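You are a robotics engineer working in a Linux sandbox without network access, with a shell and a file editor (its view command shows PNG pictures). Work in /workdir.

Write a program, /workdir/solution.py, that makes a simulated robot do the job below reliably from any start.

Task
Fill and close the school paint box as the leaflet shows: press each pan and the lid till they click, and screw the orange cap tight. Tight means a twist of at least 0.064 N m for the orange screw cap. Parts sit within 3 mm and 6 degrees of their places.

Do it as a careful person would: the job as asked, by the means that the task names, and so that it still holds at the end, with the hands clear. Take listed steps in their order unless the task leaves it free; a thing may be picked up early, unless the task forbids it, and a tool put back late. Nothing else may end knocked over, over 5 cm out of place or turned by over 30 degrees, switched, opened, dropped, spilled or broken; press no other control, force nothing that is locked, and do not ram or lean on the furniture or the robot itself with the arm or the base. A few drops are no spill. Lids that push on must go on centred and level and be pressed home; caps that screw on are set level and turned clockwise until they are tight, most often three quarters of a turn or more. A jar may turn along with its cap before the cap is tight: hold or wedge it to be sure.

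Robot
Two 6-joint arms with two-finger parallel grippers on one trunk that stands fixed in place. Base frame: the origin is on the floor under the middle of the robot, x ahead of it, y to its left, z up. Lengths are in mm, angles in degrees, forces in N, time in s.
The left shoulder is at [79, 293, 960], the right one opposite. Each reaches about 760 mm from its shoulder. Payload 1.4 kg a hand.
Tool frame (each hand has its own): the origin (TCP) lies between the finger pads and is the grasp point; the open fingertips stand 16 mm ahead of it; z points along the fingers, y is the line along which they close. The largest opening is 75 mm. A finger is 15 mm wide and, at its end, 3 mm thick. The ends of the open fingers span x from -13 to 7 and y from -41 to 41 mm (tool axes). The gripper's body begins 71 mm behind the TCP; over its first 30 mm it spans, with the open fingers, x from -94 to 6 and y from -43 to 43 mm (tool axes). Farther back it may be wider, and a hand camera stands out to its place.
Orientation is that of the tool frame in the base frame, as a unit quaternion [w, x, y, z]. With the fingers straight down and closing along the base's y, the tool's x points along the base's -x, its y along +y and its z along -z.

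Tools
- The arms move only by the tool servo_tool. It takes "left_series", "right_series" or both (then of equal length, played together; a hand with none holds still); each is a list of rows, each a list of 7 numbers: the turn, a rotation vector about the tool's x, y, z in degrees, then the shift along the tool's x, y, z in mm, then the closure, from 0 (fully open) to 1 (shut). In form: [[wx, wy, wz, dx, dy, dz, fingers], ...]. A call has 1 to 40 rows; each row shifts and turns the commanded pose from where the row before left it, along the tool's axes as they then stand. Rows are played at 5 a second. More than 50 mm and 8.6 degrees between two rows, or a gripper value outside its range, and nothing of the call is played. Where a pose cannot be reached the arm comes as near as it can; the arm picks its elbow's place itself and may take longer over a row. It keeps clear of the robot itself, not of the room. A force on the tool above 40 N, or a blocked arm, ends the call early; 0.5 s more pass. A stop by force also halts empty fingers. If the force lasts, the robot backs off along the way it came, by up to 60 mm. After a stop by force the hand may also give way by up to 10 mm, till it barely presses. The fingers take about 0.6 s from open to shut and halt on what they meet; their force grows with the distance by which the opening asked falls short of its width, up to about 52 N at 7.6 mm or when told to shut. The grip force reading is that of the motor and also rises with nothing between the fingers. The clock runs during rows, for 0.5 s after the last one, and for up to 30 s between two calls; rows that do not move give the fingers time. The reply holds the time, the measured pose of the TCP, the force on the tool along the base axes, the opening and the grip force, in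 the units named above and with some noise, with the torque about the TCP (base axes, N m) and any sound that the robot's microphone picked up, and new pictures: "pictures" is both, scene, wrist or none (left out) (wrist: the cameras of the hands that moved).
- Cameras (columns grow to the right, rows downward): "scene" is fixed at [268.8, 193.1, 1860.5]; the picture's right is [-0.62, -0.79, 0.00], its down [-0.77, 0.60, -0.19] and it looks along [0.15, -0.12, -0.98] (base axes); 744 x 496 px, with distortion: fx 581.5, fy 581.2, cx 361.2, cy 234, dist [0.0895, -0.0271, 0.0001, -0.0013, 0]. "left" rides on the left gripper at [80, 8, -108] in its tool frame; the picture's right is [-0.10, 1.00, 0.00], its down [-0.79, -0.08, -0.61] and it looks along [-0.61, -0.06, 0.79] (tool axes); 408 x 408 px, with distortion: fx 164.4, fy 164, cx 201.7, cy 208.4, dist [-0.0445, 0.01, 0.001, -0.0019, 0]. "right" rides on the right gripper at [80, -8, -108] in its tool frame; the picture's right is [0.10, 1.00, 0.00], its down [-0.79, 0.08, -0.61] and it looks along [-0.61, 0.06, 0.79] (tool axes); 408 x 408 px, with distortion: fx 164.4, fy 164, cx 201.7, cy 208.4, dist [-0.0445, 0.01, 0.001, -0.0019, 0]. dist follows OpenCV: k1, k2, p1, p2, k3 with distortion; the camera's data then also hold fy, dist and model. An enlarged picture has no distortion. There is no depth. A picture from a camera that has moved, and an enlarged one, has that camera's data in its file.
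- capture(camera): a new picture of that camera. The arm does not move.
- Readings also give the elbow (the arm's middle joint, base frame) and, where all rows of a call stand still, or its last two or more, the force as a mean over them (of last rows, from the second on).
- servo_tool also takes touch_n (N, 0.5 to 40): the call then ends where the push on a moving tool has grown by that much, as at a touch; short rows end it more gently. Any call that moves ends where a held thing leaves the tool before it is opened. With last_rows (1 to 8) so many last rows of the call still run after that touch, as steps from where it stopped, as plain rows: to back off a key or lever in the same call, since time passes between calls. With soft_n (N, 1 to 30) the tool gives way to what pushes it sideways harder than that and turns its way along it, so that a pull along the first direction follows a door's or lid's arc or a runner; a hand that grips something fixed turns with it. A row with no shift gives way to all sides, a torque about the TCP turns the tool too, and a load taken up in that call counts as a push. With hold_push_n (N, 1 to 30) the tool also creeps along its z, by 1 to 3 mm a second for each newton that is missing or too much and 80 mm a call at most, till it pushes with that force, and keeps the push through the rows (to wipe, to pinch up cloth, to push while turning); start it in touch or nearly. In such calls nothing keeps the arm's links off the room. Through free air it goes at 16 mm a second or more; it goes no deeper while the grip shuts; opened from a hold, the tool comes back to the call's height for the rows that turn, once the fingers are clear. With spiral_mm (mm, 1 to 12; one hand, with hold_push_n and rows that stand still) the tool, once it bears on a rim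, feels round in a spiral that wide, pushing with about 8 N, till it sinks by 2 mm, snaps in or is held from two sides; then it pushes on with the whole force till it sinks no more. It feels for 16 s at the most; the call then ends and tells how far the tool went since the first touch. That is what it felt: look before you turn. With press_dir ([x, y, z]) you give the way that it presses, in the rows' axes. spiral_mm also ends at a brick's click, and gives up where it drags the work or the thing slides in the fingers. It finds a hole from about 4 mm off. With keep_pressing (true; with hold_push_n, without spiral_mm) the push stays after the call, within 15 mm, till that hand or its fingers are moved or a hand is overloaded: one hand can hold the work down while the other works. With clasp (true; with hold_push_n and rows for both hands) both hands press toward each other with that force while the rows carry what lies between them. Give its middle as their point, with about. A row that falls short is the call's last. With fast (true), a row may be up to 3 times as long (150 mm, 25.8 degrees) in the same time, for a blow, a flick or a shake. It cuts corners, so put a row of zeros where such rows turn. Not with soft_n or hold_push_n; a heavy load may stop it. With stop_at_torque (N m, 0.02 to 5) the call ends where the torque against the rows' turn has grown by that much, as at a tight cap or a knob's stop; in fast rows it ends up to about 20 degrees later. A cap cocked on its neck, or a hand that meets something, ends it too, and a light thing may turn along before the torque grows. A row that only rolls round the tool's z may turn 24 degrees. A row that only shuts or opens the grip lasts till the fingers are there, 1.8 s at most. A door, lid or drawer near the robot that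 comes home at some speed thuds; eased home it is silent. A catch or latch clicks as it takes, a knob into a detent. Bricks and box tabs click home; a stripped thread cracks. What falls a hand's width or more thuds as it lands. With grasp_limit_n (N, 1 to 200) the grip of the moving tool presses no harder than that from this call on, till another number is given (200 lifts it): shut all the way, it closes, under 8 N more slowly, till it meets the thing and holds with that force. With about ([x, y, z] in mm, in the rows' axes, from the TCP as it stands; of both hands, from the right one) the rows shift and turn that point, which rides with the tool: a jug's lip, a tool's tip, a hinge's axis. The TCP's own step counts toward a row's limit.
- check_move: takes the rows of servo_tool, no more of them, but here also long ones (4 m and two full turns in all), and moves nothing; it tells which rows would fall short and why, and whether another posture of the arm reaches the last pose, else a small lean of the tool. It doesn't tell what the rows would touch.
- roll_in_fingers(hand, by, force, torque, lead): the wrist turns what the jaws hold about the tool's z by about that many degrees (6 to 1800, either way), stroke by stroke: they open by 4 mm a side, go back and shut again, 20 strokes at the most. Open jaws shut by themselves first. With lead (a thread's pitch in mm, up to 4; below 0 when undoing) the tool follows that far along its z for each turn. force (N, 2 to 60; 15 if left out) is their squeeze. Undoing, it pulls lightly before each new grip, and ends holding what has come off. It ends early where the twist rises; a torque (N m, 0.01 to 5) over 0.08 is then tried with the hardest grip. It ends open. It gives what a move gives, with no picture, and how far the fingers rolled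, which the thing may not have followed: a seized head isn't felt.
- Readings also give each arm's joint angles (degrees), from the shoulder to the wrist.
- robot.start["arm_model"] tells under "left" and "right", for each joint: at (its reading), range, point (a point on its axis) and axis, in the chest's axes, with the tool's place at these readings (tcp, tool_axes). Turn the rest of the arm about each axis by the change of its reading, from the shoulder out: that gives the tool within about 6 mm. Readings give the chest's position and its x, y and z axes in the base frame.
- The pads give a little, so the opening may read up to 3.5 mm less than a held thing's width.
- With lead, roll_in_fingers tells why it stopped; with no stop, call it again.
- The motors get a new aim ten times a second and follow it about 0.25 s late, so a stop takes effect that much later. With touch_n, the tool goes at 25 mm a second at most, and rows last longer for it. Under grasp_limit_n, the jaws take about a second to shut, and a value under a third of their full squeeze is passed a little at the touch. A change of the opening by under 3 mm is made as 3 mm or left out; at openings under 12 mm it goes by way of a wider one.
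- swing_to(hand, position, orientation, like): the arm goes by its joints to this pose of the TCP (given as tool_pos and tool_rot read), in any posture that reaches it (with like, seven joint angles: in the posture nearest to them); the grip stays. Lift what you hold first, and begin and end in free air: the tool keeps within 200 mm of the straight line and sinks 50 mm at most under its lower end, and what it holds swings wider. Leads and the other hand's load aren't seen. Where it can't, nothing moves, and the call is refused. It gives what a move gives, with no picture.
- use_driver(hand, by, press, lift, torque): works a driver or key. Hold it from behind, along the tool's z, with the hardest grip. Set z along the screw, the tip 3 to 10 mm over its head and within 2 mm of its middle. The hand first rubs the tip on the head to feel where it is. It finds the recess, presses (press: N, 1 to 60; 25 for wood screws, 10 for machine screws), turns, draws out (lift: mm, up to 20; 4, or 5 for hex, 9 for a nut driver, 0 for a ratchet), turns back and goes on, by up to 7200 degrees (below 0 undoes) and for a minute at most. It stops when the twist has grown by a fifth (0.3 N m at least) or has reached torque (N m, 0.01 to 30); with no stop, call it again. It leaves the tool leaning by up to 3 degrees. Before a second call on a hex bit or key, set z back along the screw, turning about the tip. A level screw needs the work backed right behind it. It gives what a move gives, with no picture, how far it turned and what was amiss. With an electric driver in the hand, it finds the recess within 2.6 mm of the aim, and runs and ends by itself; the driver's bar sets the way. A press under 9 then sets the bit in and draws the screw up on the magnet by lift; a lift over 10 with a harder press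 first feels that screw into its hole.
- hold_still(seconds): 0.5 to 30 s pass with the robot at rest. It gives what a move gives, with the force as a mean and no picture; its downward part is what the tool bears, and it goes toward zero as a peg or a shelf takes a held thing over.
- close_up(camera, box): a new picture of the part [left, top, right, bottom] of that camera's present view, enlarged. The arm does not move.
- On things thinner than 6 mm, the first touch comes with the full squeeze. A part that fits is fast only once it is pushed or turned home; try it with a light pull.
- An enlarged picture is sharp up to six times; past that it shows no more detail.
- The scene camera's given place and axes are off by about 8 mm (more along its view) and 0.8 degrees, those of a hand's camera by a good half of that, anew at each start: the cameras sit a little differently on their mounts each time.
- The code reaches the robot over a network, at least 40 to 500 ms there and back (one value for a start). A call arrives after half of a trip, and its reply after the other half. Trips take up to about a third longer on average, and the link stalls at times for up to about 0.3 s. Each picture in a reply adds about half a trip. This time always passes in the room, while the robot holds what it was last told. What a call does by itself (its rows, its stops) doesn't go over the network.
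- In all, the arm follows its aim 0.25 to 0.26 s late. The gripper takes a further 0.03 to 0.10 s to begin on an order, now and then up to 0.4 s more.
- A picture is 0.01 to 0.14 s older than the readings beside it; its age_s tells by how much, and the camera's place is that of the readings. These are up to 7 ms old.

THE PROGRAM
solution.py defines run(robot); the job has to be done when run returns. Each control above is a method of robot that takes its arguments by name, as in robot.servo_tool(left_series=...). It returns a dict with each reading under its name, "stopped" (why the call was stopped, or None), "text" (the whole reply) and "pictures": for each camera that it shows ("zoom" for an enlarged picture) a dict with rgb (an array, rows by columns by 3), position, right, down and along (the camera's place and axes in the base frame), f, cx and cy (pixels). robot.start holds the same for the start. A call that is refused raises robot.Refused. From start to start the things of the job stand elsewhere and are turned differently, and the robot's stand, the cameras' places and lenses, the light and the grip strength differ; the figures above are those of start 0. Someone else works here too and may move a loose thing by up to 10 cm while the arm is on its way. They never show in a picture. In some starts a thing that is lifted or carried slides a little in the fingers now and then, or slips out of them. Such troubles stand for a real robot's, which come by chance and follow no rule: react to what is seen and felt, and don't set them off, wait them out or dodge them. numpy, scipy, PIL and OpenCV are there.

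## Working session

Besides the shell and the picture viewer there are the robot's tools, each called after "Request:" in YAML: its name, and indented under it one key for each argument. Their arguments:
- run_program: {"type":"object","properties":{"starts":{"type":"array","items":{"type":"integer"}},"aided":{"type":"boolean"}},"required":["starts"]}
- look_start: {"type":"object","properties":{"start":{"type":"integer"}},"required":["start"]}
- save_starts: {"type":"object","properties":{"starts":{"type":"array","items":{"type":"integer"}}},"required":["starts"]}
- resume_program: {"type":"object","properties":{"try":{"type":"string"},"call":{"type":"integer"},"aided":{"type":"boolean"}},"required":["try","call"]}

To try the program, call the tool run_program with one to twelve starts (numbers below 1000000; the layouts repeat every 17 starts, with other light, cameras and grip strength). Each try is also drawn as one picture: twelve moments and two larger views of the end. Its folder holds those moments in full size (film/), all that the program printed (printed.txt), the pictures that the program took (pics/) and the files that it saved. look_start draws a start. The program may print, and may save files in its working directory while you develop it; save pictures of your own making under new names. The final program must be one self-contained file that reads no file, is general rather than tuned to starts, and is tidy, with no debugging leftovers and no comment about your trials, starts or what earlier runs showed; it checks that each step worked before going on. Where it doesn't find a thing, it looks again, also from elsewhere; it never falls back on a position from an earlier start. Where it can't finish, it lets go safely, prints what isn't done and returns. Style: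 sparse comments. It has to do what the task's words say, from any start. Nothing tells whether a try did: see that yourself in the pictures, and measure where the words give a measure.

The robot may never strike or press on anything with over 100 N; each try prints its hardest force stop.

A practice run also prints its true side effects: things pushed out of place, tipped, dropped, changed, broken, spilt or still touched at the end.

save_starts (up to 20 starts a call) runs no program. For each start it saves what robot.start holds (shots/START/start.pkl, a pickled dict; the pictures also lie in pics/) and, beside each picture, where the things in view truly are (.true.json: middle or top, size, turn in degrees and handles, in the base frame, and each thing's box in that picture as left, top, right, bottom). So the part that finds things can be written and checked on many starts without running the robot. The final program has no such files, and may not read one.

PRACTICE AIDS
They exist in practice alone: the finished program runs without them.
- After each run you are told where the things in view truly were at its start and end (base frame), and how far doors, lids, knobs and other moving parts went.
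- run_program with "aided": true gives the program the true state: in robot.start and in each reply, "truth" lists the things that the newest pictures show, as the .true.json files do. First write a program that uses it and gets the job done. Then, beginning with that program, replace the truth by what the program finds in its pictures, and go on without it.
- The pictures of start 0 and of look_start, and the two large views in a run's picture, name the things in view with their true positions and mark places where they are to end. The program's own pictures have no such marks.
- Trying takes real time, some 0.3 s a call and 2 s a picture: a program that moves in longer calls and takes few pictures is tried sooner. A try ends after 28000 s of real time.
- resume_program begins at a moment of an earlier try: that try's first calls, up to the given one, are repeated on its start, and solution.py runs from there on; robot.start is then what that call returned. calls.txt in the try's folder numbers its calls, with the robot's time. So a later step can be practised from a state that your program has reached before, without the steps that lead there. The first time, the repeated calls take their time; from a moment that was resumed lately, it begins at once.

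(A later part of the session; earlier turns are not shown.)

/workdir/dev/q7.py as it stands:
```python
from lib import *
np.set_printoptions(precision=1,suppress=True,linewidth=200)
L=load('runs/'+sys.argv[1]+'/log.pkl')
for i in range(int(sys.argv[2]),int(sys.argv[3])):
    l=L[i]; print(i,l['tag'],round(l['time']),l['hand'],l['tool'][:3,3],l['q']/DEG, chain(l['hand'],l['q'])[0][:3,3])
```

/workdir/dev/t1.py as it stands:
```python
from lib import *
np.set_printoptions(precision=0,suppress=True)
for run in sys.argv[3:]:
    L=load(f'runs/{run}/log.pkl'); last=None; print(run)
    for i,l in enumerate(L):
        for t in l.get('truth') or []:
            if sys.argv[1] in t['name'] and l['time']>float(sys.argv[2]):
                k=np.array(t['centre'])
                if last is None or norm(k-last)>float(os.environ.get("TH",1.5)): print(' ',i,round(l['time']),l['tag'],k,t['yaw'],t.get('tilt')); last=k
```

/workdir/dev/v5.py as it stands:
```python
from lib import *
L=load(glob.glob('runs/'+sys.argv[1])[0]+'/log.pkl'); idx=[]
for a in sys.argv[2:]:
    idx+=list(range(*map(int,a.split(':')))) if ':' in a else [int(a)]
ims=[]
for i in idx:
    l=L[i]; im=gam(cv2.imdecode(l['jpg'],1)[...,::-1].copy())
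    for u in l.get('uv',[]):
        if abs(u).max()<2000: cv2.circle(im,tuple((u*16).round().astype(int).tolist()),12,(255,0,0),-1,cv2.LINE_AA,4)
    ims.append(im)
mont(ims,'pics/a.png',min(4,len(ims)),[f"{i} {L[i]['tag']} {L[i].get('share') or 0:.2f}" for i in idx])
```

View /workdir/pics/a.png

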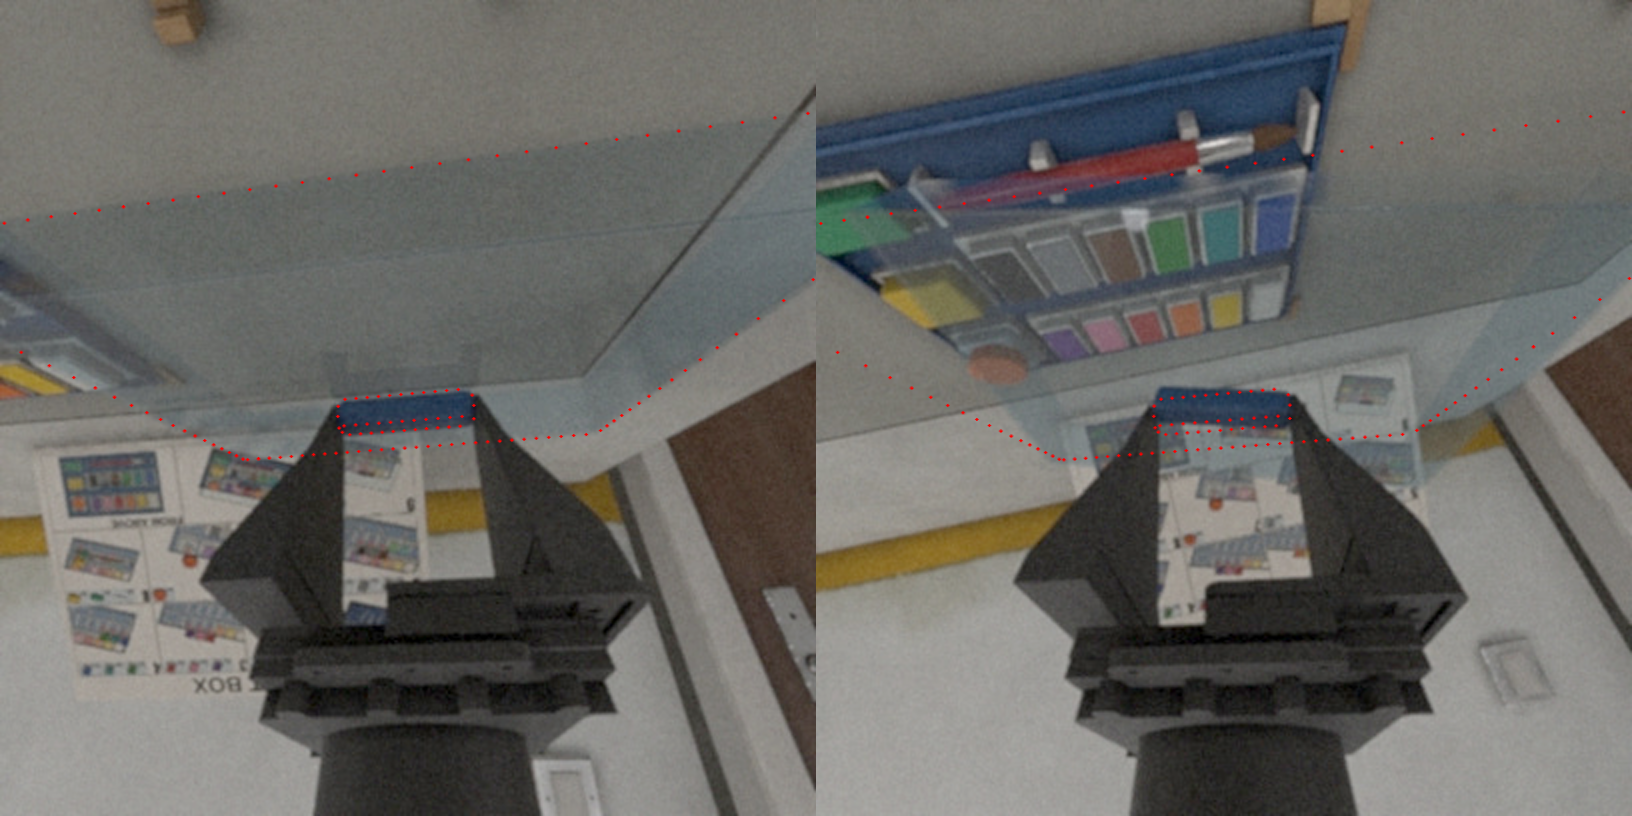

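```bash
cd /workdir && awk '/===== lid/,0' runs/030_start72/trace.txt | grep -v 'box [lr] ' | cut -c1-150 | head -150
```

```text
[2111|454] ===== lid cpu 259 [483, 483]
[2111|454] plan left at [ 87.2 357.3  16.8] w 12.0 tilt 13 cost 0.7 g [ 0.   3.5 37.7] askew 0 margin 26
[2121|455]    track find<take 0.7 189 [ 1.4  0.6  0.1  0.6  0.  -0. ] open 29.9
[2128|456]    track find<take 0.68 176 [ 0.6  0.3 -0.1 -0.1  0.2 -0.1] open 26.9
[2136|457]    track find<take 0.67 172 [-0.   0.1 -0.3  0.2  0.2  0.3] open 26.9
[2141|458]    slid? 0.67 138 [-0.  -0.1  0.1 -0.  -0.1 -0.1]
[2141|458]    hold take 0.67 138 1 [ 0.1 -0.1  0.1 -0.  -0.1 -0.1] open 13.6
[2141|458]  taken 13.6 paint []
[2141|458]  bring insert [ 0.   0.  78.3] tilt 15 up [0. 0. 1.]
[2144|458] **   !! left ['follow', 'travel', 'bring'] ['stopped in row 5 (left hand): the held thing left the tool; the commanded pose is now the meas
[2144|458] ** SETBACK lid stopped in row 5 (left hand): the held thing left the tool;  follow travel bring
[2144|458]   let_go 20 [-1.4  1.4 -0.4] [ 4. -5.  2.] at [102.  277.3 181.1] yaw -16 w 0.0
[2149|458]  look_again lid [109.9 275.2 143.4]
[2149|458]  scan 1 ['lid']
[2164|462] plan left at [102.1 305.2  18.8] w 12.0 tilt 15 cost 0.5 g [ 0.   3.5 37.7] askew 0 margin 28
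[2167|463]    track find<take 0.75 172 [ 0.7 -1.6 -0.1  0.6 -0.1 -0. ] open 25.8
[2172|464]    track find<take 0.67 169 [ 0.  -0.5 -0.2  0.2 -0.1 -0. ] open 25.8
[2179|465]    track find<take 0.65 167 [ 1.1  1.  -0.   0.2  0.   0.1] open 25.8
[2184|466]    track find<take 0.65 164 [ 0.2  0.3  0.1 -0.1  0.1  0. ] open 25.8
[2189|467]    slid? 0.63 135 [ 0.2 -0.2  0.2  0.3  0.1 -0. ]
[2189|467]    hold take 0.63 135 1 [ 0.2 -0.2  0.1  0.3  0.1 -0. ] open 13.6
[2189|467]  taken 13.6 paint []
[2189|467]  bring insert [ 0.   0.  78.3] tilt 15 up [0. 0. 1.]
[2194|468]    slid? 0.51 149 [ 1.3  0.4  4.7 -0.6 -0.7  0.6]
[2194|468]    hold bring 0.14 141 2 [ 0.   0.1  0.   0.2  0.  -0. ] open 13.3
[2204|470]    slid? 0.55 149 [ 1.4  0.1  4.6 -0.2 -0.5  0.3]
[2204|470]    hold offset 0.12 141 3 [ 0.   0.1  0.   0.2 -0.  -0. ] open 13.3
[2204|471]   offset line_up [-0.2 -0.4 -2.5  0.1 -0.1 -0.1] F [ 0.9 -0.2  0.9]
[2210|472]    slid? 0.55 149 [ 1.5  0.   4.8 -0.4 -0.5  0.3]
[2210|472]    hold offset 0.12 142 4 [ 0.   0.   0.   0.1  0.  -0. ] open 13.3
[2210|473]   offset line_up [-0.7 -0.  -2.5  0.1 -0.1 -0.1] F [ 0.7 -0.4  1.2]
[2215|474]    slid? 0.54 149 [ 1.4 -0.1  4.7  0.   0.2  0.1]
[2215|474]    hold offset 0.14 143 4 [ 0.4  0.3  0.3 -0.4  1.   0.1] open 13.3
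[2215|475]   offset line_up [-0.8 -0.6 -0.1 -1.1  0.2  0.3] F [ 2.  -1.4  0.6]
[2221|476]    slid? 0.51 150 [ 1.2 -0.4  4.5  0.5 -0.4 -0. ]
[2221|476]    hold offset 0.2 143 4 [ 0.1 -0.   0.1  0.   1.   0.1] open 13.3
[2221|477]   offset line_up [ 0.1 -0.1  0.1 -1.6  0.3  0.3] F [ 2.6 -1.6  0.8]
[2229|478]    slid? 0.54 150 [ 1.6 -0.3  4.3  0.8  0.2 -0.2]
[2229|478]    hold offset 0.14 142 4 [-0.  -0.  -0.   0.1  0.4  0. ] open 13.3
[2229|479]   offset feel_in [ 0.1  1.6 -3.7 -0.3  0.5  0.2] F [-0.3  0.4  2.5]
[2235|480]    slid? 0.55 151 [ 1.5 -0.1  4.2  0.4 -0.1 -0.1]
[2235|480]    hold offset 0.12 142 4 [-0.1 -0.  -0.1  0.   0.3  0. ] open 13.3
[2235|481]   offset feel_in [ 0.3  1.5 -3.8 -0.5  0.1  0.2] F [ 3.7 -3.2  5.3]
[2241|482]    slid? 0.54 150 [ 1.6 -0.1  4.3  0.4 -0.2 -0.2]
[2241|482]    hold offset 0.12 141 4 [-0.1  0.1 -0.  -0.2 -0.1 -0.1] open 13.3
[2241|483]   offset feel_in [ 0.4  1.4 -3.7 -0.3  0.4 -0. ] F [ 4.  -5.1  4.5]
[2247|484]    slid? 0.53 149 [ 1.8 -0.3  4.3  0.6  0.3 -0.1]
[2247|484]    hold offset 0.11 141 4 [-0.3  0.  -0.2 -0.1 -0.6 -0. ] open 13.3
[2247|485]   offset feel_in [ 0.4  1.8 -4.1  0.7  0.5 -0.1] F [ 3.8 -4.9  1.9]
[2253|486]    slid? 0.54 148 [ 2.  -0.3  4.5  0.4  1.1 -0. ]
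[2253|486]    hold offset 0.14 141 4 [-0.2 -0.1 -0.1  0.1 -1.3  0.1] open 13.3
[2253|487]   offset feel_in [ 0.6  2.  -4.2  2.2  0.4  0. ] F [ 2.4 -3.8  3.4]
[2259|488]    slid? 0.53 148 [ 2.1 -0.2  4.6  0.4  2.4 -0. ]
[2259|488]    hold offset 0.18 141 4 [ 0.2 -0.   0.1 -0.  -0.8 -0.1] open 13.3
[2259|489]   offset feel_in [ 0.6  1.8 -4.5  3.4  0.5  0. ] F [ 1.5 -2.3  2.8]
[2265|490]    slid? 0.55 149 [ 2.1 -0.3  4.5  0.6  3.8 -0.1]
[2265|490]    hold offset 0.19 142 4 [ 0.2  0.   0.1  0.   0.1 -0. ] open 13.3
[2265|491]   offset feel_in [ 0.5  2.  -3.9  3.7  0.4  0.1] F [ 2.5 -4.8  3.9]
[2270|492]    slid? 0.51 149 [ 2.  -0.1  4.1  0.5  3.9  0. ]
[2270|492]    hold insert 0.17 142 4 [ 0.   0.   0.  -0.   0.1 -0. ] open 13.3
[2280|493]    slid? 0.53 149 [ 1.9 -0.1  4.4  0.6  3.5  0. ]
[2280|493]    hold offset 0.17 143 4 [ 0.  -0.   0.  -0.   0.2 -0. ] open 13.3
[2280|494]   offset line_up [-2.4 -0.8 -4.2  1.   0.5 -0.1] F [ 0.9 -0.4  0.8]
[2285|495]    slid? 0.56 149 [ 1.8 -0.3  4.4  0.5  2.7  0.2]
[2285|495]    hold offset 0.17 143 4 [ 0. -0. -0.  0.  0. -0.] open 13.3
[2285|496]   offset line_up [-3.7  0.1 -4.3  0.5  0.4 -0. ] F [-0.4  1.2  0.7]
[2290|497]    slid? 0.54 149 [ 1.5 -0.3  4.3  0.5  1.2  0.2]
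[2290|497]    hold offset 0.12 141 4 [-0.3  0.  -0.2  0.  -0.3  0. ] open 13.3
[2290|498]   offset line_up [-2.8  0.2 -0.9  0.9  0.5 -0.4] F [ 2.  -0.5  1.8]
[2296|499]    slid? 0.58 148 [ 1.6 -0.   4.7 -0.1  0.8  0.4]
[2296|499]    hold offset 0.11 141 4 [-0.   0.  -0.   0.  -0.1 -0. ] open 13.3
[2296|500]   offset line_up [-0.2 -0.8 -1.7  0.  -0.2 -0. ] F [ 2.5 -0.8  1.1]
[2304|501]    slid? 0.54 149 [ 1.4 -0.2  4.8  0.2  0.1  0.2]
[2304|501]    hold offset 0.12 141 4 [-0.   0.   0.  -0.1 -0.1  0.1] open 13.3
[2304|502]   offset feel_in [ 0.7  0.6 -4.2 -0.1  0.4  0.1] F [ 5.6 -3.1  5.8]
[2310|503]    slid? 0.53 149 [ 1.4 -0.3  4.9  0.2  0.2  0.1]
[2310|503]    hold offset 0.1 142 4 [-0.2 -0.  -0.1 -0.  -1.1 -0. ] open 13.3
[2310|504]   offset feel_in [ 0.5  1.1 -4.3  1.1  0.4  0. ] F [ 1.1 -1.   5.6]
[2316|505]    slid? 0.55 148 [ 1.5 -0.3  4.8  0.4  1.3  0.1]
[2316|505]    hold offset 0.11 142 4 [ 0.1 -0.   0.   0.   0.2 -0.1] open 13.3
[2316|506]   offset feel_in [ 0.7  0.7 -4.2  1.   0.4 -0. ] F [ 5.3 -3.3  6.4]
[2322|507]    slid? 0.55 149 [ 1.5 -0.2  5.   0.2  1.1  0.1]
[2322|507]    hold offset 0.11 142 4 [ 0.2  0.   0.1 -0.1  0.7  0.1] open 13.3
[2322|508]   offset feel_in [ 0.6  0.7 -4.1  0.3  0.4  0.1] F [ 3.7 -2.6  6.9]
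[2328|509]    slid? 0.54 149 [ 1.5 -0.2  4.8  0.4  0.5  0. ]
[2328|509]    hold offset 0.14 142 4 [ 0.1  0.1  0.  -0.1  0.9  0. ] open 13.3
[2328|510]   offset feel_in [ 0.5  0.6 -4.  -0.5  0.4  0. ] F [ 4.3 -2.5  6.5]
[2334|511]    slid? 0.56 150 [ 1.4 -0.4  4.7  0.7  0.1  0. ]
[2334|511]    hold offset 0.18 142 4 [ 0.3  0.   0.2  0.   1.  -0. ] open 13.3
[2334|512]   offset feel_in [ 0.5  0.4 -3.7 -1.2  0.7  0. ] F [ 2.6 -1.7  5.5]
[2340|513]    slid? 0.56 150 [ 1.3 -0.4  4.5  0.5 -1.3  0. ]
[2340|513]    hold offset 0.24 143 4 [ 0.1 -0.1  0.1  0.2  0.9  0.3] open 13.3
[2340|514]   offset feel_in [ 0.6  0.2 -3.6 -2.3  0.4  0.5] F [ 3.3 -3.4  7. ]
[2346|515]    slid? 0.54 150 [ 1.1 -0.3  4.4  0.4 -2.  -0.2]
[2346|515]    hold insert 0.23 142 4 [-0.1 -0.1 -0.   0.1  0.2  0.1] open 13.3
[2357|516]    slid? 0.54 149 [ 1.5 -0.3  4.1  0.3 -2.2 -0.3]
[2357|516]    hold offset 0.22 142 4 [-0.   0.  -0.   0.   0.1 -0. ] open 13.3
[2357|517]   offset line_up [-2.9  0.6 -5.8  0.2  0.4 -0.1] F [ 0.4 -0.3  0.6]
[2363|518]    slid? 0.55 149 [ 1.5 -0.3  4.3  0.2 -2.2 -0.3]
[2363|518]    hold offset 0.26 142 4 [ 0.1  0.   0.   0.   0.1 -0. ] open 13.3
[2363|519]   offset line_up [-0.7 -0.6 -1.2 -0.2 -0.1 -0.2] F [-0.3  0.3  0.1]
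[2368|520]    slid? 0.55 149 [ 1.3 -0.2  4.1 -0.  -2.1 -0.2]
[2368|520]    hold offset 0.27 142 4 [ 0.   0.   0.  -0.1  0.3  0.1] open 13.3
[2368|521]   offset line_up [-0.1 -0.9 -0.5 -0.6 -0.   0.1] F [ 2.1 -1.1  1.7]
[2376|522]    slid? 0.56 149 [ 1.4 -0.2  4.3  0.1 -2.1 -0.3]
[2376|522]    hold offset 0.27 142 4 [ 0.   0.   0.  -0.1  0.2 -0. ] open 13.3
[2376|523]   offset line_up [ 0.9 -1.1 -0.7 -0.5  0.1 -0. ] F [ 2.4 -1.2  1.4]
[2384|524]    slid? 0.57 149 [ 1.7  0.   4.1 -0.2 -0.3 -0.3]
[2384|524]    hold offset 0.16 143 4 [-0.1 -0.  -0.1  0.   0.2 -0.1] open 13.3
[2384|525]   offset feel_in [ 0.7  1.5 -4.6 -0.   0.3  0.1] F [ 0.  -0.2  2.7]
[2390|526]    slid? 0.54 149 [ 1.9 -0.2  4.2  0.2  0.5 -0.4]
[2390|526]    hold offset 0.12 143 4 [-0.   0.  -0.  -0.   0.1 -0. ] open 13.3
[2390|527]   offset feel_in [ 0.5  1.9 -3.7  0.2  0.2  0.1] F [ 1.4 -2.3  3.4]
[2396|528]    slid? 0.5 149 [ 1.8 -0.2  3.9  0.3  0.4 -0.3]
[2396|528]    hold offset 0.11 143 4 [ 0.1 -0.   0.  -0.   0.1 -0.1] open 13.3
[2396|529]   offset feel_in [ 0.6  1.9 -3.6  0.3  0.2  0.1] F [ 3.  -3.6  3.5]
[2402|530]    slid? 0.54 149 [ 2.  -0.   4.2  0.1  1.1 -0.3]
[2402|530]    hold offset 0.14 142 4 [-0.3  0.1 -0.2 -0.2 -1.6 -0.1] open 13.3
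[2402|531]   offset feel_in [ 0.5  2.4 -3.9  2.5  0.2  0.1] F [ 2.  -2.9  3.8]
[2408|532]    slid? 0.54 149 [ 2.  -0.2  4.2  0.3  3.  -0.2]
[2408|532]    hold offset 0.15 142 4 [-0.1 -0.1 -0.  -0.1 -0.7  0. ] open 13.3
[2408|533]   offset feel_in [ 0.6  2.6 -3.9  3.5  0.4  0.2] F [ 3.5 -4.4  3.9]
[2414|534]    slid? 0.51 149 [ 2.  -0.2  4.4  0.3  3.8 -0.1]
[2414|534]    hold offset 0.15 142 4 [-0.  -0.  -0.   0.  -0.3 -0.1] open 13.3
[2414|535]   offset feel_in [ 0.7  2.6 -4.2  4.   0.6  0.2] F [ 2.7 -2.8  3.8]
[2420|536]    slid? 0.5 149 [ 2.1 -0.2  4.5  0.6  4.3 -0.2]
[2420|536]    hold offset 0.17 142 4 [-0.   0.  -0.  -0.   0.1 -0. ] open 13.3
[2420|537]   offset feel_in [-1.6 -2.7 -6.8  4.   0.5 -0.2] F [ 2.2 -2.8  3.7]
[2425|538]    slid? 0.52 151 [ 2.1 -0.1  4.5  0.4  4.4 -0.1]
[2425|538]    hold insert 0.15 141 4 [-0.1 -0.  -0.1  0.   0.   0.1] open 13.3
[2425|538] **  inserted lid False [103.9 304.4  -7.4   0.6  -0.4  79.1]
[2425|538]  bring put_down [103.9 304.4  42.9] tilt 16 up [0. 0. 1.]
[2430|539]    slid? 0.61 141 [ 1.6 -0.2  4.7  0.7  4.4 -0.1]
[2430|539]    hold bring 0.61 142 1 [ 1.7 -0.1  4.7  0.9  4.4 -0.1] open 13.3
[2434|539]   let_go 28.0 [-0.7  0.2  1.6] [-21.   0.  -6.] at [ 87.4 308.6  60.6] yaw -11 w 13.3
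[2442|539] plan left at [ 93.5 308.4  18.9] w 12.0 tilt 14 cost 0.5 g [ 0.   3.5 37.7] askew 0 margin 28
[2444|540]    track find<take 0.73 175 [-3.4  1.8 -0.3 -0.1 -1.2 -0.1] open 25.2
[2451|541]    track find<take 0.7 172 [ 0.2 -1.2 -0.1 -0.1 -0.1 -0.2] open 25.2
[2459|542]    track find<take 0.61 167 [ 0.2 -0.7 -0.2  0.2  0.1  0. ] open 25.2
[2463|543]    slid? 0.65 139 [ 0.1  0.2  0.4 -0.1  0.4  0. ]
[2463|543]    hold take 0.64 139 1 [ 0.3  0.1  0.2 -0.2  0.3  0.1] open 13.6
[2463|543]  taken 13.6 paint []
[2463|543]  bring insert [ 0.   0.  78.3] tilt 15 up [0. 0. 1.]
[2468|544]    slid? 0.52 142 [-0.  -0.  -0.1  0.   0.   0.1]
[2468|544]    hold bring 0.52 142 2 [ 0.  0.  0.  0. -0.  0.] open 13.6
[2480|546]    slid? 0.57 142 [-0.3  0.  -0.  -0.1 -0.2  0.1]
[2480|546]    hold offset 0.57 142 3 [-0.  -0.  -0.  -0.1 -0.1  0. ] open 13.6
[2480|547]   offset line_up [-0.  -0.1  4.5 -0.2 -0.3  0. ] F [ 4.6 -2.8 -0.7]
[2486|548]    slid? 0.54 142 [ 0.   0.  -0.  -0.  -0.   0.1]
[2486|548]    hold offset 0.54 142 4 [ 0. -0. -0. -0. -0.  0.] open 13.6
```

```bash
cd /workdir && grep -n '\*\*' runs/030_start99/trace.txt | cut -c1-230; grep -B16 -A12 -m1 'above 40\|force' runs/030_start99/trace.txt | grep -v 'box [lr] ' | cut -c1-150
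```

```text
56:[394|84] ** SETBACK white pan the part is not where it was take transfer fit_in
79:[470|97] **   !! left ['follow', 'dip', 'line_up'] ['stops so far: 1, the hardest at 40 N', 'stopped in row 7 (left hand): the force on the tool passed its limit at 40 N (the readings are from after the stop); the commanded pos
80:[470|97] ** SETBACK white pan stopped in row 7 (left hand): the force on the tool passed i follow dip line_up
789:[2693|484] **   !! left ['grip', 'let_go', 'release'] ["left hand out of reach, approached as far as the arm can: row 1 (row 1: the arm can't take that pose from this posture; short by 0.0 mm and 4.0 degrees)", 'stops so far: 
[442|90]    track find<take 0.58 76 [-0.7  0.7  0.7  0.   0.7 -0.1] open 36.0
[447|91]    slid? 0.78 33 [-0.6  0.1  0.8  0.3 -2.2 -0.1]
[447|91]    hold take 0.7 32 1 [-0.1  0.  -0.1  0.1 -0.7  0.1] open 20.7
[447|91]  taken 20.7 paint [81. 79. 80.]
[447|91]  bring insert [42.  96.  41.5] tilt 22 up [0. 0. 1.]
[450|92]    slid? 0.9 33 [-0.6  0.1  0.5  0.4 -3.3 -0.4]
[450|92]    hold bring 0.64 33 2 [-0.1  0.1  0.   0.2 -0.9 -0.1] open 20.7
[461|94]    slid? 0.68 32 [-0.5 -0.   0.1  0.1  4.  -0.1]
[461|94]    hold offset 0.78 25 3 [ 0.2  0.   0.3  0.2 -0.7  0. ] open 20.7
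[461|95]   offset line_up [ 1.5 -0.4  5.2  0.1  0.5  0. ] F [ 3.7 -1.2 -0.2]
[466|96]    slid? 0.7 28 [ 4.6 -0.3  9.6 -0.3 32.6 -0.1]
[466|96]    hold offset 0.68 33 4 [-0.1  0.   0.1  0.2  0.1 -0.2] open 20.7
[466|97]   offset line_up [ 3.1 -0.8  0.4  0.3 -0.   0. ] F [ 0.8  0.4 -0.4]
[470|97] **   !! left ['follow', 'dip', 'line_up'] ['stops so far: 1, the hardest at 40 N', 'stopped in row 7 (left hand): the force on the tool passe
[470|97] ** SETBACK white pan stopped in row 7 (left hand): the force on the tool passed i follow dip line_up
[472|97]  bring put_down [-129.    13.    31.5] tilt 21 up [0. 0. 1.]
[476|98]    slid? 0.71 38 [ 0.8 -0.1  2.9  0.2 14.9  0. ]
[476|98]    hold bring 0.63 33 4 [-0.2  0.  -0.1 -0.1 -0.8 -0. ] open 20.7
[480|98]   let_go 38.0 [-0.3 -0.2  1. ] [ 4.  5. -3.] at [-133.    17.    25.1] yaw -45 w 20.7
[488|98] plan left at [-128.5   12.9    7.5] w 22.0 tilt 23 cost 5.0 g [ 0.   7.5 17.3] askew 0 margin 60
[490|99]    track find<take 0.86 65 [ 2.3  0.3  1.6  0.4  0.4 -0.2] open 35.0
[494|100]    track find<take 0.85 76 [-1.7  2.1  0.9  0.2 -0.4  0.2] open 35.0
[497|101]    track find<take 0.73 76 [-0.7  0.8  0.9 -0.5 -0.1 -0.2] open 35.0
[502|102]    slid? 0.64 35 [ 0.3 -0.1  0.6 -0.1 -0.4 -0.1]
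[502|102]    hold take 0.67 34 1 [ 0.3 -0.1  0.2 -0.   1.2 -0.1] open 20.7
[502|102]  taken 20.7 paint [85. 83. 84.]
```

```bash
cd /workdir && cat src/45_search.py src/35_terrain.py; sed -n 1,200p src/20_view.py | sed -n 75,170p
```

```text
# ---------------------------------------------------------------- finding a part's pose

def turned_up(ups, step):
    """Orientations that bring each of these directions of a part to the top, at every yaw."""
    axis = np.cross(ups, Z) + 1e-6 * X
    upright = Rotation.from_rotvec(unit(axis) * np.arccos(np.clip(ups[:, 2:], -1, 1))).as_matrix()
    return (rot(Z, np.arange(0, 360, step) * DEG)[:, None] @ upright).reshape(-1, 3, 3)


def sphere(n):
    k = np.arange(n) + 0.5
    z = 1 - 2 * k / n
    return np.c_[np.sqrt(1 - z * z) * np.cos(2.39996 * k), np.sqrt(1 - z * z) * np.sin(2.39996 * k), z]


def angle_between(a, b, turns):
    """The least angle from orientations a to b, for a part that these turns leave unchanged."""
    trace = np.einsum("...ij,kij->...k", a, b @ turns)
    return np.arccos(np.clip((trace.max(-1) - 1) / 2, -1, 1))


def distinct(orientations, turns, apart, most=None):
    kept, left = [], np.arange(len(orientations))
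    while len(left) and len(kept) != most:
        kept.append(left[0])
        left = left[angle_between(orientations[left], orientations[left[0]], turns) > apart]
    return np.array(kept)


class Patch:
    """How clearly edges of each direction show in a view around a point, as seen straight along the ray to it."""

    CELL, SIZE, WAYS = 0.75, 124, 8

    def __init__(self, view, point):
        self.eye, self.point = view.eye, point
        self.ahead, self.distance = unit(point - view.eye), norm(point - view.eye)
        first = unit(np.cross(view.cam[:3, 1], self.ahead))
        self.axes = np.array([first, np.cross(self.ahead, first)])
        half = self.CELL * self.SIZE / 2
        uv = view.pixels(point + grid((-half, -half), (half, half), 0, self.CELL)[..., :2] @ self.axes)[0]
        blur = max(0.35 * self.CELL * view.f / self.distance, 0.1)
        rgb = view.sample(cv2.GaussianBlur(view.rgb, (0, 0), blur), uv)
        self.seen = cv2.erode((view.sample(view.clear, uv) > 0.99).astype(np.float32), np.ones((3, 3)))
        slopes = np.gradient(rgb, axis=(0, 1))
        whole = np.sqrt((slopes[0] ** 2 + slopes[1] ** 2).sum(-1)) + 1e-6
        floor = 3 * np.median(whole[self.seen > 0]) if self.seen.any() else 1
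        self.maps = []
        for angle in np.arange(self.WAYS) * np.pi / self.WAYS:
            across = norm(np.cos(angle) * slopes[0] + np.sin(angle) * slopes[1])
            clear = (across ** 2 / (across ** 2 + floor ** 2) * (across / whole) ** 8).astype(np.float32)
            clear = cv2.GaussianBlur(cv2.dilate(clear, np.ones((3, 3))), (0, 0), 1)
            self.maps.append((clear - 0.3) * self.seen)
        self.maps = np.array(self.maps).ravel()

    def scan(self, sketch, orientations, reach):
        """For each orientation the best score within reach, and the sideways shift that gives it."""
        return [np.concatenate(each) for each in zip(*(self.match(sketch, some, reach) for some in batches(orientations, 300)))]

    def match(self, sketch, orientations, reach):
        points, along, _, _, _, seen = sketch.outline((self.eye - self.point) @ orientations)
        frames = np.swapaxes(orientations, 1, 2) @ np.c_[self.axes.T, self.ahead]
        order = np.argsort(~seen, 1, kind="stable")[:, :seen.sum(1).max()]
        points, along = (np.take_along_axis(v, order[..., None], 1) @ frames for v in (points, along))
        seen = np.take_along_axis(seen, order, 1) * norm(along[..., :2])
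        cells = points[..., :2] / (1 + points[..., 2:] / self.distance) / self.CELL + self.SIZE / 2
        ways = np.round(np.arctan2(along[..., 0], -along[..., 1]) / np.pi * self.WAYS).astype(int) % self.WAYS
        steps = np.arange(-(reach // 1.5), reach // 1.5 + 1).astype(int) * 2
        shifts = np.array([s for s in itertools.product(steps, steps) if norm(s) * self.CELL <= reach])
        index = (ways * self.SIZE ** 2 + cells.round() @ (self.SIZE, 1)).astype(np.int32)
        weights = seen.astype(np.float32)
        scores = np.array([(self.maps.take(index + s, mode="clip") * weights).sum(1) for s in shifts @ (self.SIZE, 1)])
        return scores.max(0), shifts[scores.argmax(0)] * self.CELL @ self.axes


@functools.cache
def orientations_of(sketch):
    """All ways in which a part can lie, and a factor that favours the flat ones."""
    flat = turned_up(np.r_[np.eye(3), -np.eye(3)], 7.5)
    every = np.r_[flat, turned_up(sphere(230), 360 / 27)]
    kept = distinct(every, sketch.turns, 5 * DEG)
    return every[kept], 1 + 0.08 * (kept < len(flat))


SKETCHES = {shape: Shape(shape.name, 2 * shape.half, pieces, turns) for shape, pieces, turns in (
    (PAN, [Block((21.5, 31.5, 14.2), 1, 0, 4.5)], ANY_WAY_UP),
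    (WELL, [Block((34, 34, 18), 3.9, -3.65, 5), Drum(24, 7.3, 0.3, 9, 5), Mouth(21.3, 12.65, 1, 5)], spins(4)),
    (DABBER, [Block((36, 26, 18), 2.8, 0, 4.5)], ANY_WAY_UP),
    (ERASER, [Block((40, 18, 15), 2, 0, 4.5)], ANY_WAY_UP),
    (CAP, [Drum(31.7, 12, 1.4, 0, 4)], spins(24) + [turn @ rot(X, np.pi) for turn in spins(24)]))}


def search(shape, views, patches, reach=9.0):
    """The best fit of a shape that lies any way up near the patches' point."""
    sketch = SKETCHES[shape]
    ways, favour = orientations_of(sketch)
    scores, shifts = map(np.array, zip(*(patch.scan(sketch, ways, reach) for patch in patches)))
    order, fits = np.argsort(-scores.sum(0) * favour), []
    axes = np.array([patch.axes for patch in patches])
    for k in order[distinct(ways[order], sketch.turns, 20 * DEG, 5)]:
        seen = np.einsum("vij,vj->vi", axes, shifts[:, k])
        shift = np.linalg.lstsq(np.r_[axes.reshape(-1, 3), 0.15 * np.eye(3)], np.r_[seen.ravel(), 0, 0, 0])[0]
        rest = np.array([(s - a.T @ a @ shift) @ v.cam[:3, :2] for s, a, v in zip(shifts[:, k], axes, views)])
        for flip in (np.eye(3), rot(X, np.pi))[:1 + (shape is PAN)]:
            fits.append(Fit(shape.edges, views, pose(ways[k] @ flip, patches[0].point + shift), sigmas(5, 10),
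                            (2.5, 1.5, 1, 0.7), slack=1.5, shifts=rest))
    return max(fits, key=lambda fit: fit.merit)


def unhidden(shape, terrain, held=False):
    """A model that gives those edges of a shape that the terrain does not hide. A held one is posed in tool axes."""
    def model(view, place):
        edges, closing = shape.edges(view, place), place[1, :3]
        edges.points = edges.points - held * shape.squash * np.outer(edges.points @ closing, closing)
        points, eye = apply(view.frame @ place, edges.points), apply(view.frame, [view.eye])
        path = points[:, None] + unit(eye - points)[:, None] * np.arange(2, 30, 3)[:, None]
        return edges[terrain.clearance(path) > 0]
    return model


def seat_fit(shape, terrain, views, place):
    """How well a part shows right at a place, going only by those of its edges whose look is known."""
    def model(view, _):
        edges = unhidden(shape, terrain)(view, place)
        return edges[edges.sign != 0]
    return Fit(model, views, place, sigmas((0.7, 0.7, 1.2), 1.2), (3, 2, 1.5, 1, 0.7))


def track(shape, view, place, spread, axis, model, reach=12):
    """Finds a part near where it was, when it may have shifted, and turned a little about an axis."""
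    reaches = (4, 3, 2, 1, 0.7) if shape in SKETCHES else (9, 6, 4, 3, 2, 1)
    fits = [Fit(model, [view], place, spread, reaches)]
    if fits[0].share < 0.85:
        if shape in SKETCHES:
            ways = rot(axis, np.arange(-24, 25, 6) * DEG) @ place[:3, :3]
            scores, shifts = Patch(view, place[:3, 3]).scan(SKETCHES[shape], ways, reach)
            starts = [pose(ways[k], place[:3, 3] + shifts[k]) for k in np.argsort(-scores)[:2]]
        else:
            starts = [moved(place, (0, 0, 0, *axis * angle * DEG)) for angle in (-18, -12, -6, 6, 12, 18)]
            starts += [moved(place, way * reach * 0.7) for way in spins(6) @ view.cam[:3, 0]]
        fits += [Fit(model, [view], start, 2 * spread, reaches, place) for start in starts]
    return max(fits, key=lambda fit: fit.merit)


# ---------------------------------------------------------------- what stands on the table

TABLE = -12.0
BOARD = np.array([[-155.0, -415.0], [125.0, 415.0]])


class Terrain:
    """The height of the table and of all that is on it, on a millimetre grid."""

    LOW, SIZE = np.array([-480, -720]), np.array([800, 1440])

    def __init__(self, height=None):
        self.height = np.full(self.SIZE, TABLE, np.float32) if height is None else height

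    def copy(self):
        return Terrain(self.height.copy())

    def add(self, points):
        cells = (np.asarray(points)[:, :2] - self.LOW).round().astype(np.int32)
        low, high = np.clip(cells.min(0), 0, self.SIZE), np.clip(cells.max(0) + 1, 0, self.SIZE)
        patch = self.height[low[0]:high[0], low[1]:high[1]]
        if patch.size:
            cover = cv2.fillConvexPoly(np.zeros(patch.shape, np.uint8), cv2.convexHull((cells - low)[:, ::-1].copy()), 1)
            np.maximum(patch, np.max(np.asarray(points)[:, 2]), out=patch, where=cover > 0)

    def widened(self, margin, steps=0, drop=0.0):
        """Everything grown sideways by margin, then by further steps of 2 mm that each lie lower by drop."""
        height = cv2.dilate(self.height, np.ones((2 * margin + 1,) * 2, np.uint8))
        for _ in range(steps):
            height = np.maximum(height, cv2.dilate(height, np.ones((5, 5), np.uint8)) - drop)
        return Terrain(height)

    def at(self, points):
        cells = np.clip((points[..., :2] - self.LOW + 0.5).astype(np.int32), 0, self.SIZE - 1)
        return self.height[cells[..., 0], cells[..., 1]]

    def clearance(self, points):
        return (points[..., 2] - self.at(points)).min(-1)


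def furniture(box):
    """The fixed things around the empty box, whose pose in the base frame is given."""
    terrain = Terrain()
    terrain.add(corners((*BOARD[0], 0), (*BOARD[1], 0)))
    for height in range(0, 300, 10):  # the leaflet leans back on its stand
        terrain.add(corners((150 + height / 2, -320, 0), (320, 320, height + 10)))
    terrain.add(apply(inv(box), corners((-200, -520, 0), (150, 520, 895))))  # the robot's trunk
    for hand in HANDS:
        terrain.add(apply(inv(box), arm_root(hand) + corners((-55, -55, 0), (55, 55, 80))))
    terrain.add(corners((*-BOX_HALF, 0), (*BOX_HALF, 6)))
    for side, (near, far) in itertools.product((-1, 1), (((72, -120), BOX_HALF), ((-75, 117), BOX_HALF))):
        terrain.add(corners((*near, 0), (*far, 12)) * (side, side, 1))
    for centre, size, kind in box_tops():
        if kind > 0:
            terrain.add(centre + corners((*-size / 2, 0), (*size / 2, 0)))
    return terrain
    def __getitem__(self, keep):
        return Edges(*(getattr(self, k)[keep] for k in self.FIELDS))

    def placed(self, t):
        return Edges(apply(t, self.points), self.along @ t[:3, :3].T, self.out @ t[:3, :3].T, self.sign, self.blur)

    @staticmethod
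    def join(parts):
        return Edges(*(np.concatenate([getattr(p, k) for p in parts]) for k in Edges.FIELDS))

    @staticmethod
    def line(a, b, out, sign=0, step=3.0):
        a, b = np.asarray(a, float), np.asarray(b, float)
        n = max(1, round(float(norm(b - a)) / step))
        return Edges(a + np.outer((np.arange(n) + 0.5) / n, b - a), unit(b - a), out, sign)

    @staticmethod
    def rectangle(centre, size, sign=0, step=3.0, trim=1.0):
        sides = [(s * d * size[i] / 2, e * (size[1 - i] / 2 - trim), s * d)
                 for i, (d, e) in enumerate(((X, Y), (Y, X))) for s in (-1, 1)]
        return Edges.join([Edges.line(centre + mid - half, centre + mid + half, out, sign, step)
                           for mid, half, out in sides])


def find_steps(view, edges, reach):
    """Looks across each edge for the best step in the picture, within reach (mm).

    Returns the edges in sight, their normals in the picture, the steps' pixels and their strength.
    """
    uv, depth = view.pixels(edges.points)
    keep = (view.sample(view.clear, uv) > 0.99) & (depth > 20) if len(edges) else np.zeros(0, bool)
    edges, uv, depth = edges[keep], uv[keep], depth[keep]
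    if not len(edges):
        return edges, uv, uv, depth
    run = view.pixels(edges.points + 0.1 * edges.along)[0] - uv
    normal = unit(run) @ [[0, 1], [-1, 0]]
    normal *= np.sign(((view.pixels(edges.points + 0.1 * edges.out)[0] - uv) * normal).sum(1))[:, None]
    pitch = np.maximum(reach * view.f / depth, 2.5) / 12
    spots = uv[:, None] + (pitch[:, None] * np.arange(-12, 13))[..., None] * normal[:, None]
    half = np.maximum(pitch, 1.0)[:, None, None] * normal[:, None]
    slope = sum(view.sample(view.layers, spots + k * run[:, None] - half) -
                view.sample(view.layers, spots + k * run[:, None] + half) for k in (-7, 0, 7)) / 3
    sign = edges.sign.astype(int)[:, None]
    strength = np.where(sign == 0, norm(slope[..., :3]) / 1.5, (slope * Edges.TINTS[sign]).sum(-1))
    strength *= np.minimum(view.sample(view.clear, spots - 2 * half), view.sample(view.clear, spots + 2 * half)) > 0.99
    peak = (strength[:, 1:-1] >= strength[:, :-2]) & (strength[:, 1:-1] > strength[:, 2:])
    best = np.argmax(peak * strength[:, 1:-1] * np.exp(-np.linspace(-1, 1, 23) ** 2), 1) + 1
    rows = np.arange(len(best))
    a, b, c = (strength[rows, best + k] for k in (-1, 0, 1))
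    offset = best - 12 + np.clip(0.5 * (c - a) / np.maximum(2 * b - a - c, 1e-6), -0.5, 0.5)
    return edges, normal, uv + (offset * pitch)[:, None] * normal, np.maximum(b, 0) * peak[rows, best - 1]


class Fit:
    """A model's pose found from its edges in some views, held near a prior pose.

    model(view, pose) gives the edges in sight, in the model's own frame. Each view may be off
    sideways by about slack. info is the pictures' information matrix, support the number of edge
    points that were found where the pose puts them, and share their part of all points in sight.
    """

    def __init__(self, model, views, start, spread, reaches, prior=None, slack=1e-3, shifts=None):
        self.pose, self.shifts = start, np.zeros((len(views), 2)) if shifts is None else shifts
        prior = start if prior is None else prior
        hold = np.eye(6 + self.shifts.size) / slack ** 2
        hold[:6, :6] = np.diag(spread ** -2.0) if np.ndim(spread) == 1 else np.linalg.inv(spread)
        for reach in reaches:
            found = [find_steps(v, model(v, self.pose).placed(self.seen_by(v, k)), reach) for k, v in enumerate(views)]
            local = [apply(inv(self.seen_by(v, k)), found[k][0].points) for k, v in enumerate(views)]
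            trust = np.concatenate([f[3] ** 2 / (f[3] ** 2 + (3.5 * v.grain) ** 2) for f, v in zip(found, views)])
            for tolerance in (0.6 * reach, 0.3 * reach):
                parts = [self.linearise(v, k, local[k], found[k]) for k, v in enumerate(views)]
                miss, slopes, noise = (np.concatenate(x) for x in zip(*parts))
                weight = trust / (1 + (miss / np.maximum(tolerance, noise)) ** 2) ** 2 / noise ** 2 / 8
                info = slopes.T * weight @ slopes
                pull = slopes.T @ (weight * miss) + hold @ np.r_[gap(self.pose, prior), -self.shifts.ravel()]
                step = np.linalg.solve(info + hold, pull)
                self.pose, self.shifts = moved(self.pose, step[:6]), self.shifts + step[6:].reshape(-1, 2)
        self.info, self.spread = info[:6, :6], np.linalg.inv(info + hold)[:6, :6]
        self.support = float((trust / (1 + ((miss - slopes @ step) / (2 * noise)) ** 4)).sum())
        self.count = len(trust)
        self.share, self.merit = self.support / max(self.count, 1), self.support - 0.4 * self.count

    def seen_by(self, view, k):
        return pose(self.pose[:3, :3], self.pose[:3, 3] + view.cam[:3, :2] @ self.shifts[k])

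    def linearise(self, view, k, local, found):
        edges, normal, target, _ = found
        place = self.seen_by(view, k)
        points = apply(place, local)
        uv, depth = view.pixels(points)
        push = np.c_[normal, -((uv - view.centre) * normal).sum(1) / view.f] @ view.cam[:3, :3].T
        slopes = np.c_[push, np.cross(points - place[:3, 3], push), np.zeros((len(uv), self.shifts.size))]
        slopes[:, 6 + 2 * k:8 + 2 * k] = normal
        scale = depth / view.f
        return ((target - uv) * normal).sum(1) * scale, slopes, np.hypot(edges.blur, 0.5 * scale)
```

```bash
cd /workdir && python dev/v5.py 030_start99 84 88 90 91 92 94 95 96 97 98; python dev/q7.py 030_start99 92 99; sed -n 50,80p runs/030_start99/trace.txt | grep 'box [lr]\|plan\|!!' | cut -c1-330;  python dev/t1.py "white paint" 300 030_start99 | head
```

```text
92 check_hold<bring 450 left [34.2 97.9 55.3] [-18.4  66.5  40.7  47.    8.3 -15.4] [614.2 128.5 815.3]
93 sight_box<<genexpr> 450 left [35.9 97.  57.7] [-18.4  66.6  40.1  47.2   8.3 -15.4] [616.1 127.6 817.9]
94 check_hold<offset 461 left [35.2 96.7 31.8] [-18.4  71.4  36.1  47.8   7.8 -15.3] [617.1 126.2 791.5]
95 sight_box<offset 461 left [35.2 96.7 31.8] [-18.4  71.4  36.1  47.8   7.8 -15.3] [617.1 126.2 791.5]
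96 check_hold<offset 466 left [33.5 96.  36. ] [-18.4  74.   29.6  52.1   7.8 -15.2] [619.5 125.  796.8]
97 sight_box<offset 466 left [33.5 96.1 35.9] [-18.4  74.1  29.5  52.2   7.8 -15.2] [619.6 125.  796.8]
98 check_hold<bring 476 left [-130.4   16.    49.6] [-34.1  37.7  95.5  21.2  -2.4  12. ] [447.4  40.3 809.5]
[367|80] plan left at [-134.1  -27.6    9.3] w 22.0 tilt 22 cost 4.4 g [ 0.   7.5 17.3] askew 0 margin 51
[411|86] plan left at [-134.2  -27.2    9.1] w 22.0 tilt 22 cost 7.4 g [-0.   7.5 17.3] askew 0 margin 51
[450|93]    box l True 0.99 368 [ 0.6 -0.3  0.1  0.  -0.  -0. ]
[461|95]    box l True 0.97 218 [ 1.   0.4  0.6 -0.  -0.   0.1]
[466|97]    box l True 0.96 221 [ 0.7 -0.4 -0.2  0.   0.  -0. ]
[470|97] **   !! left ['follow', 'dip', 'line_up'] ['stops so far: 1, the hardest at 40 N', 'stopped in row 7 (left hand): the force on the tool passed its limit at 40 N (the readings are from after the stop); the commanded pose is now the measured one']
030_start99
  69 301 views_of<inspect [ 671. -247.  759.] -131.0 0
  77 341 check_hold<take [ 668. -248.  779.] -130.0 1
  78 345 check_hold<bring [444.  10. 784.] -90.0 20
  79 363 views_of<inspect [442.  13. 759.] -89.0 0
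  91 447 check_hold<take [439.  14. 783.] -90.0 1
  92 450 check_hold<bring [618. 138. 790.] -90.0 2
  93 450 sight_box<<genexpr> [620. 137. 792.] -90.0 2
  94 461 check_hold<offset [618. 136. 765.] -90.0 1
  96 466 check_hold<offset [617. 137. 770.] -90.0 0
```

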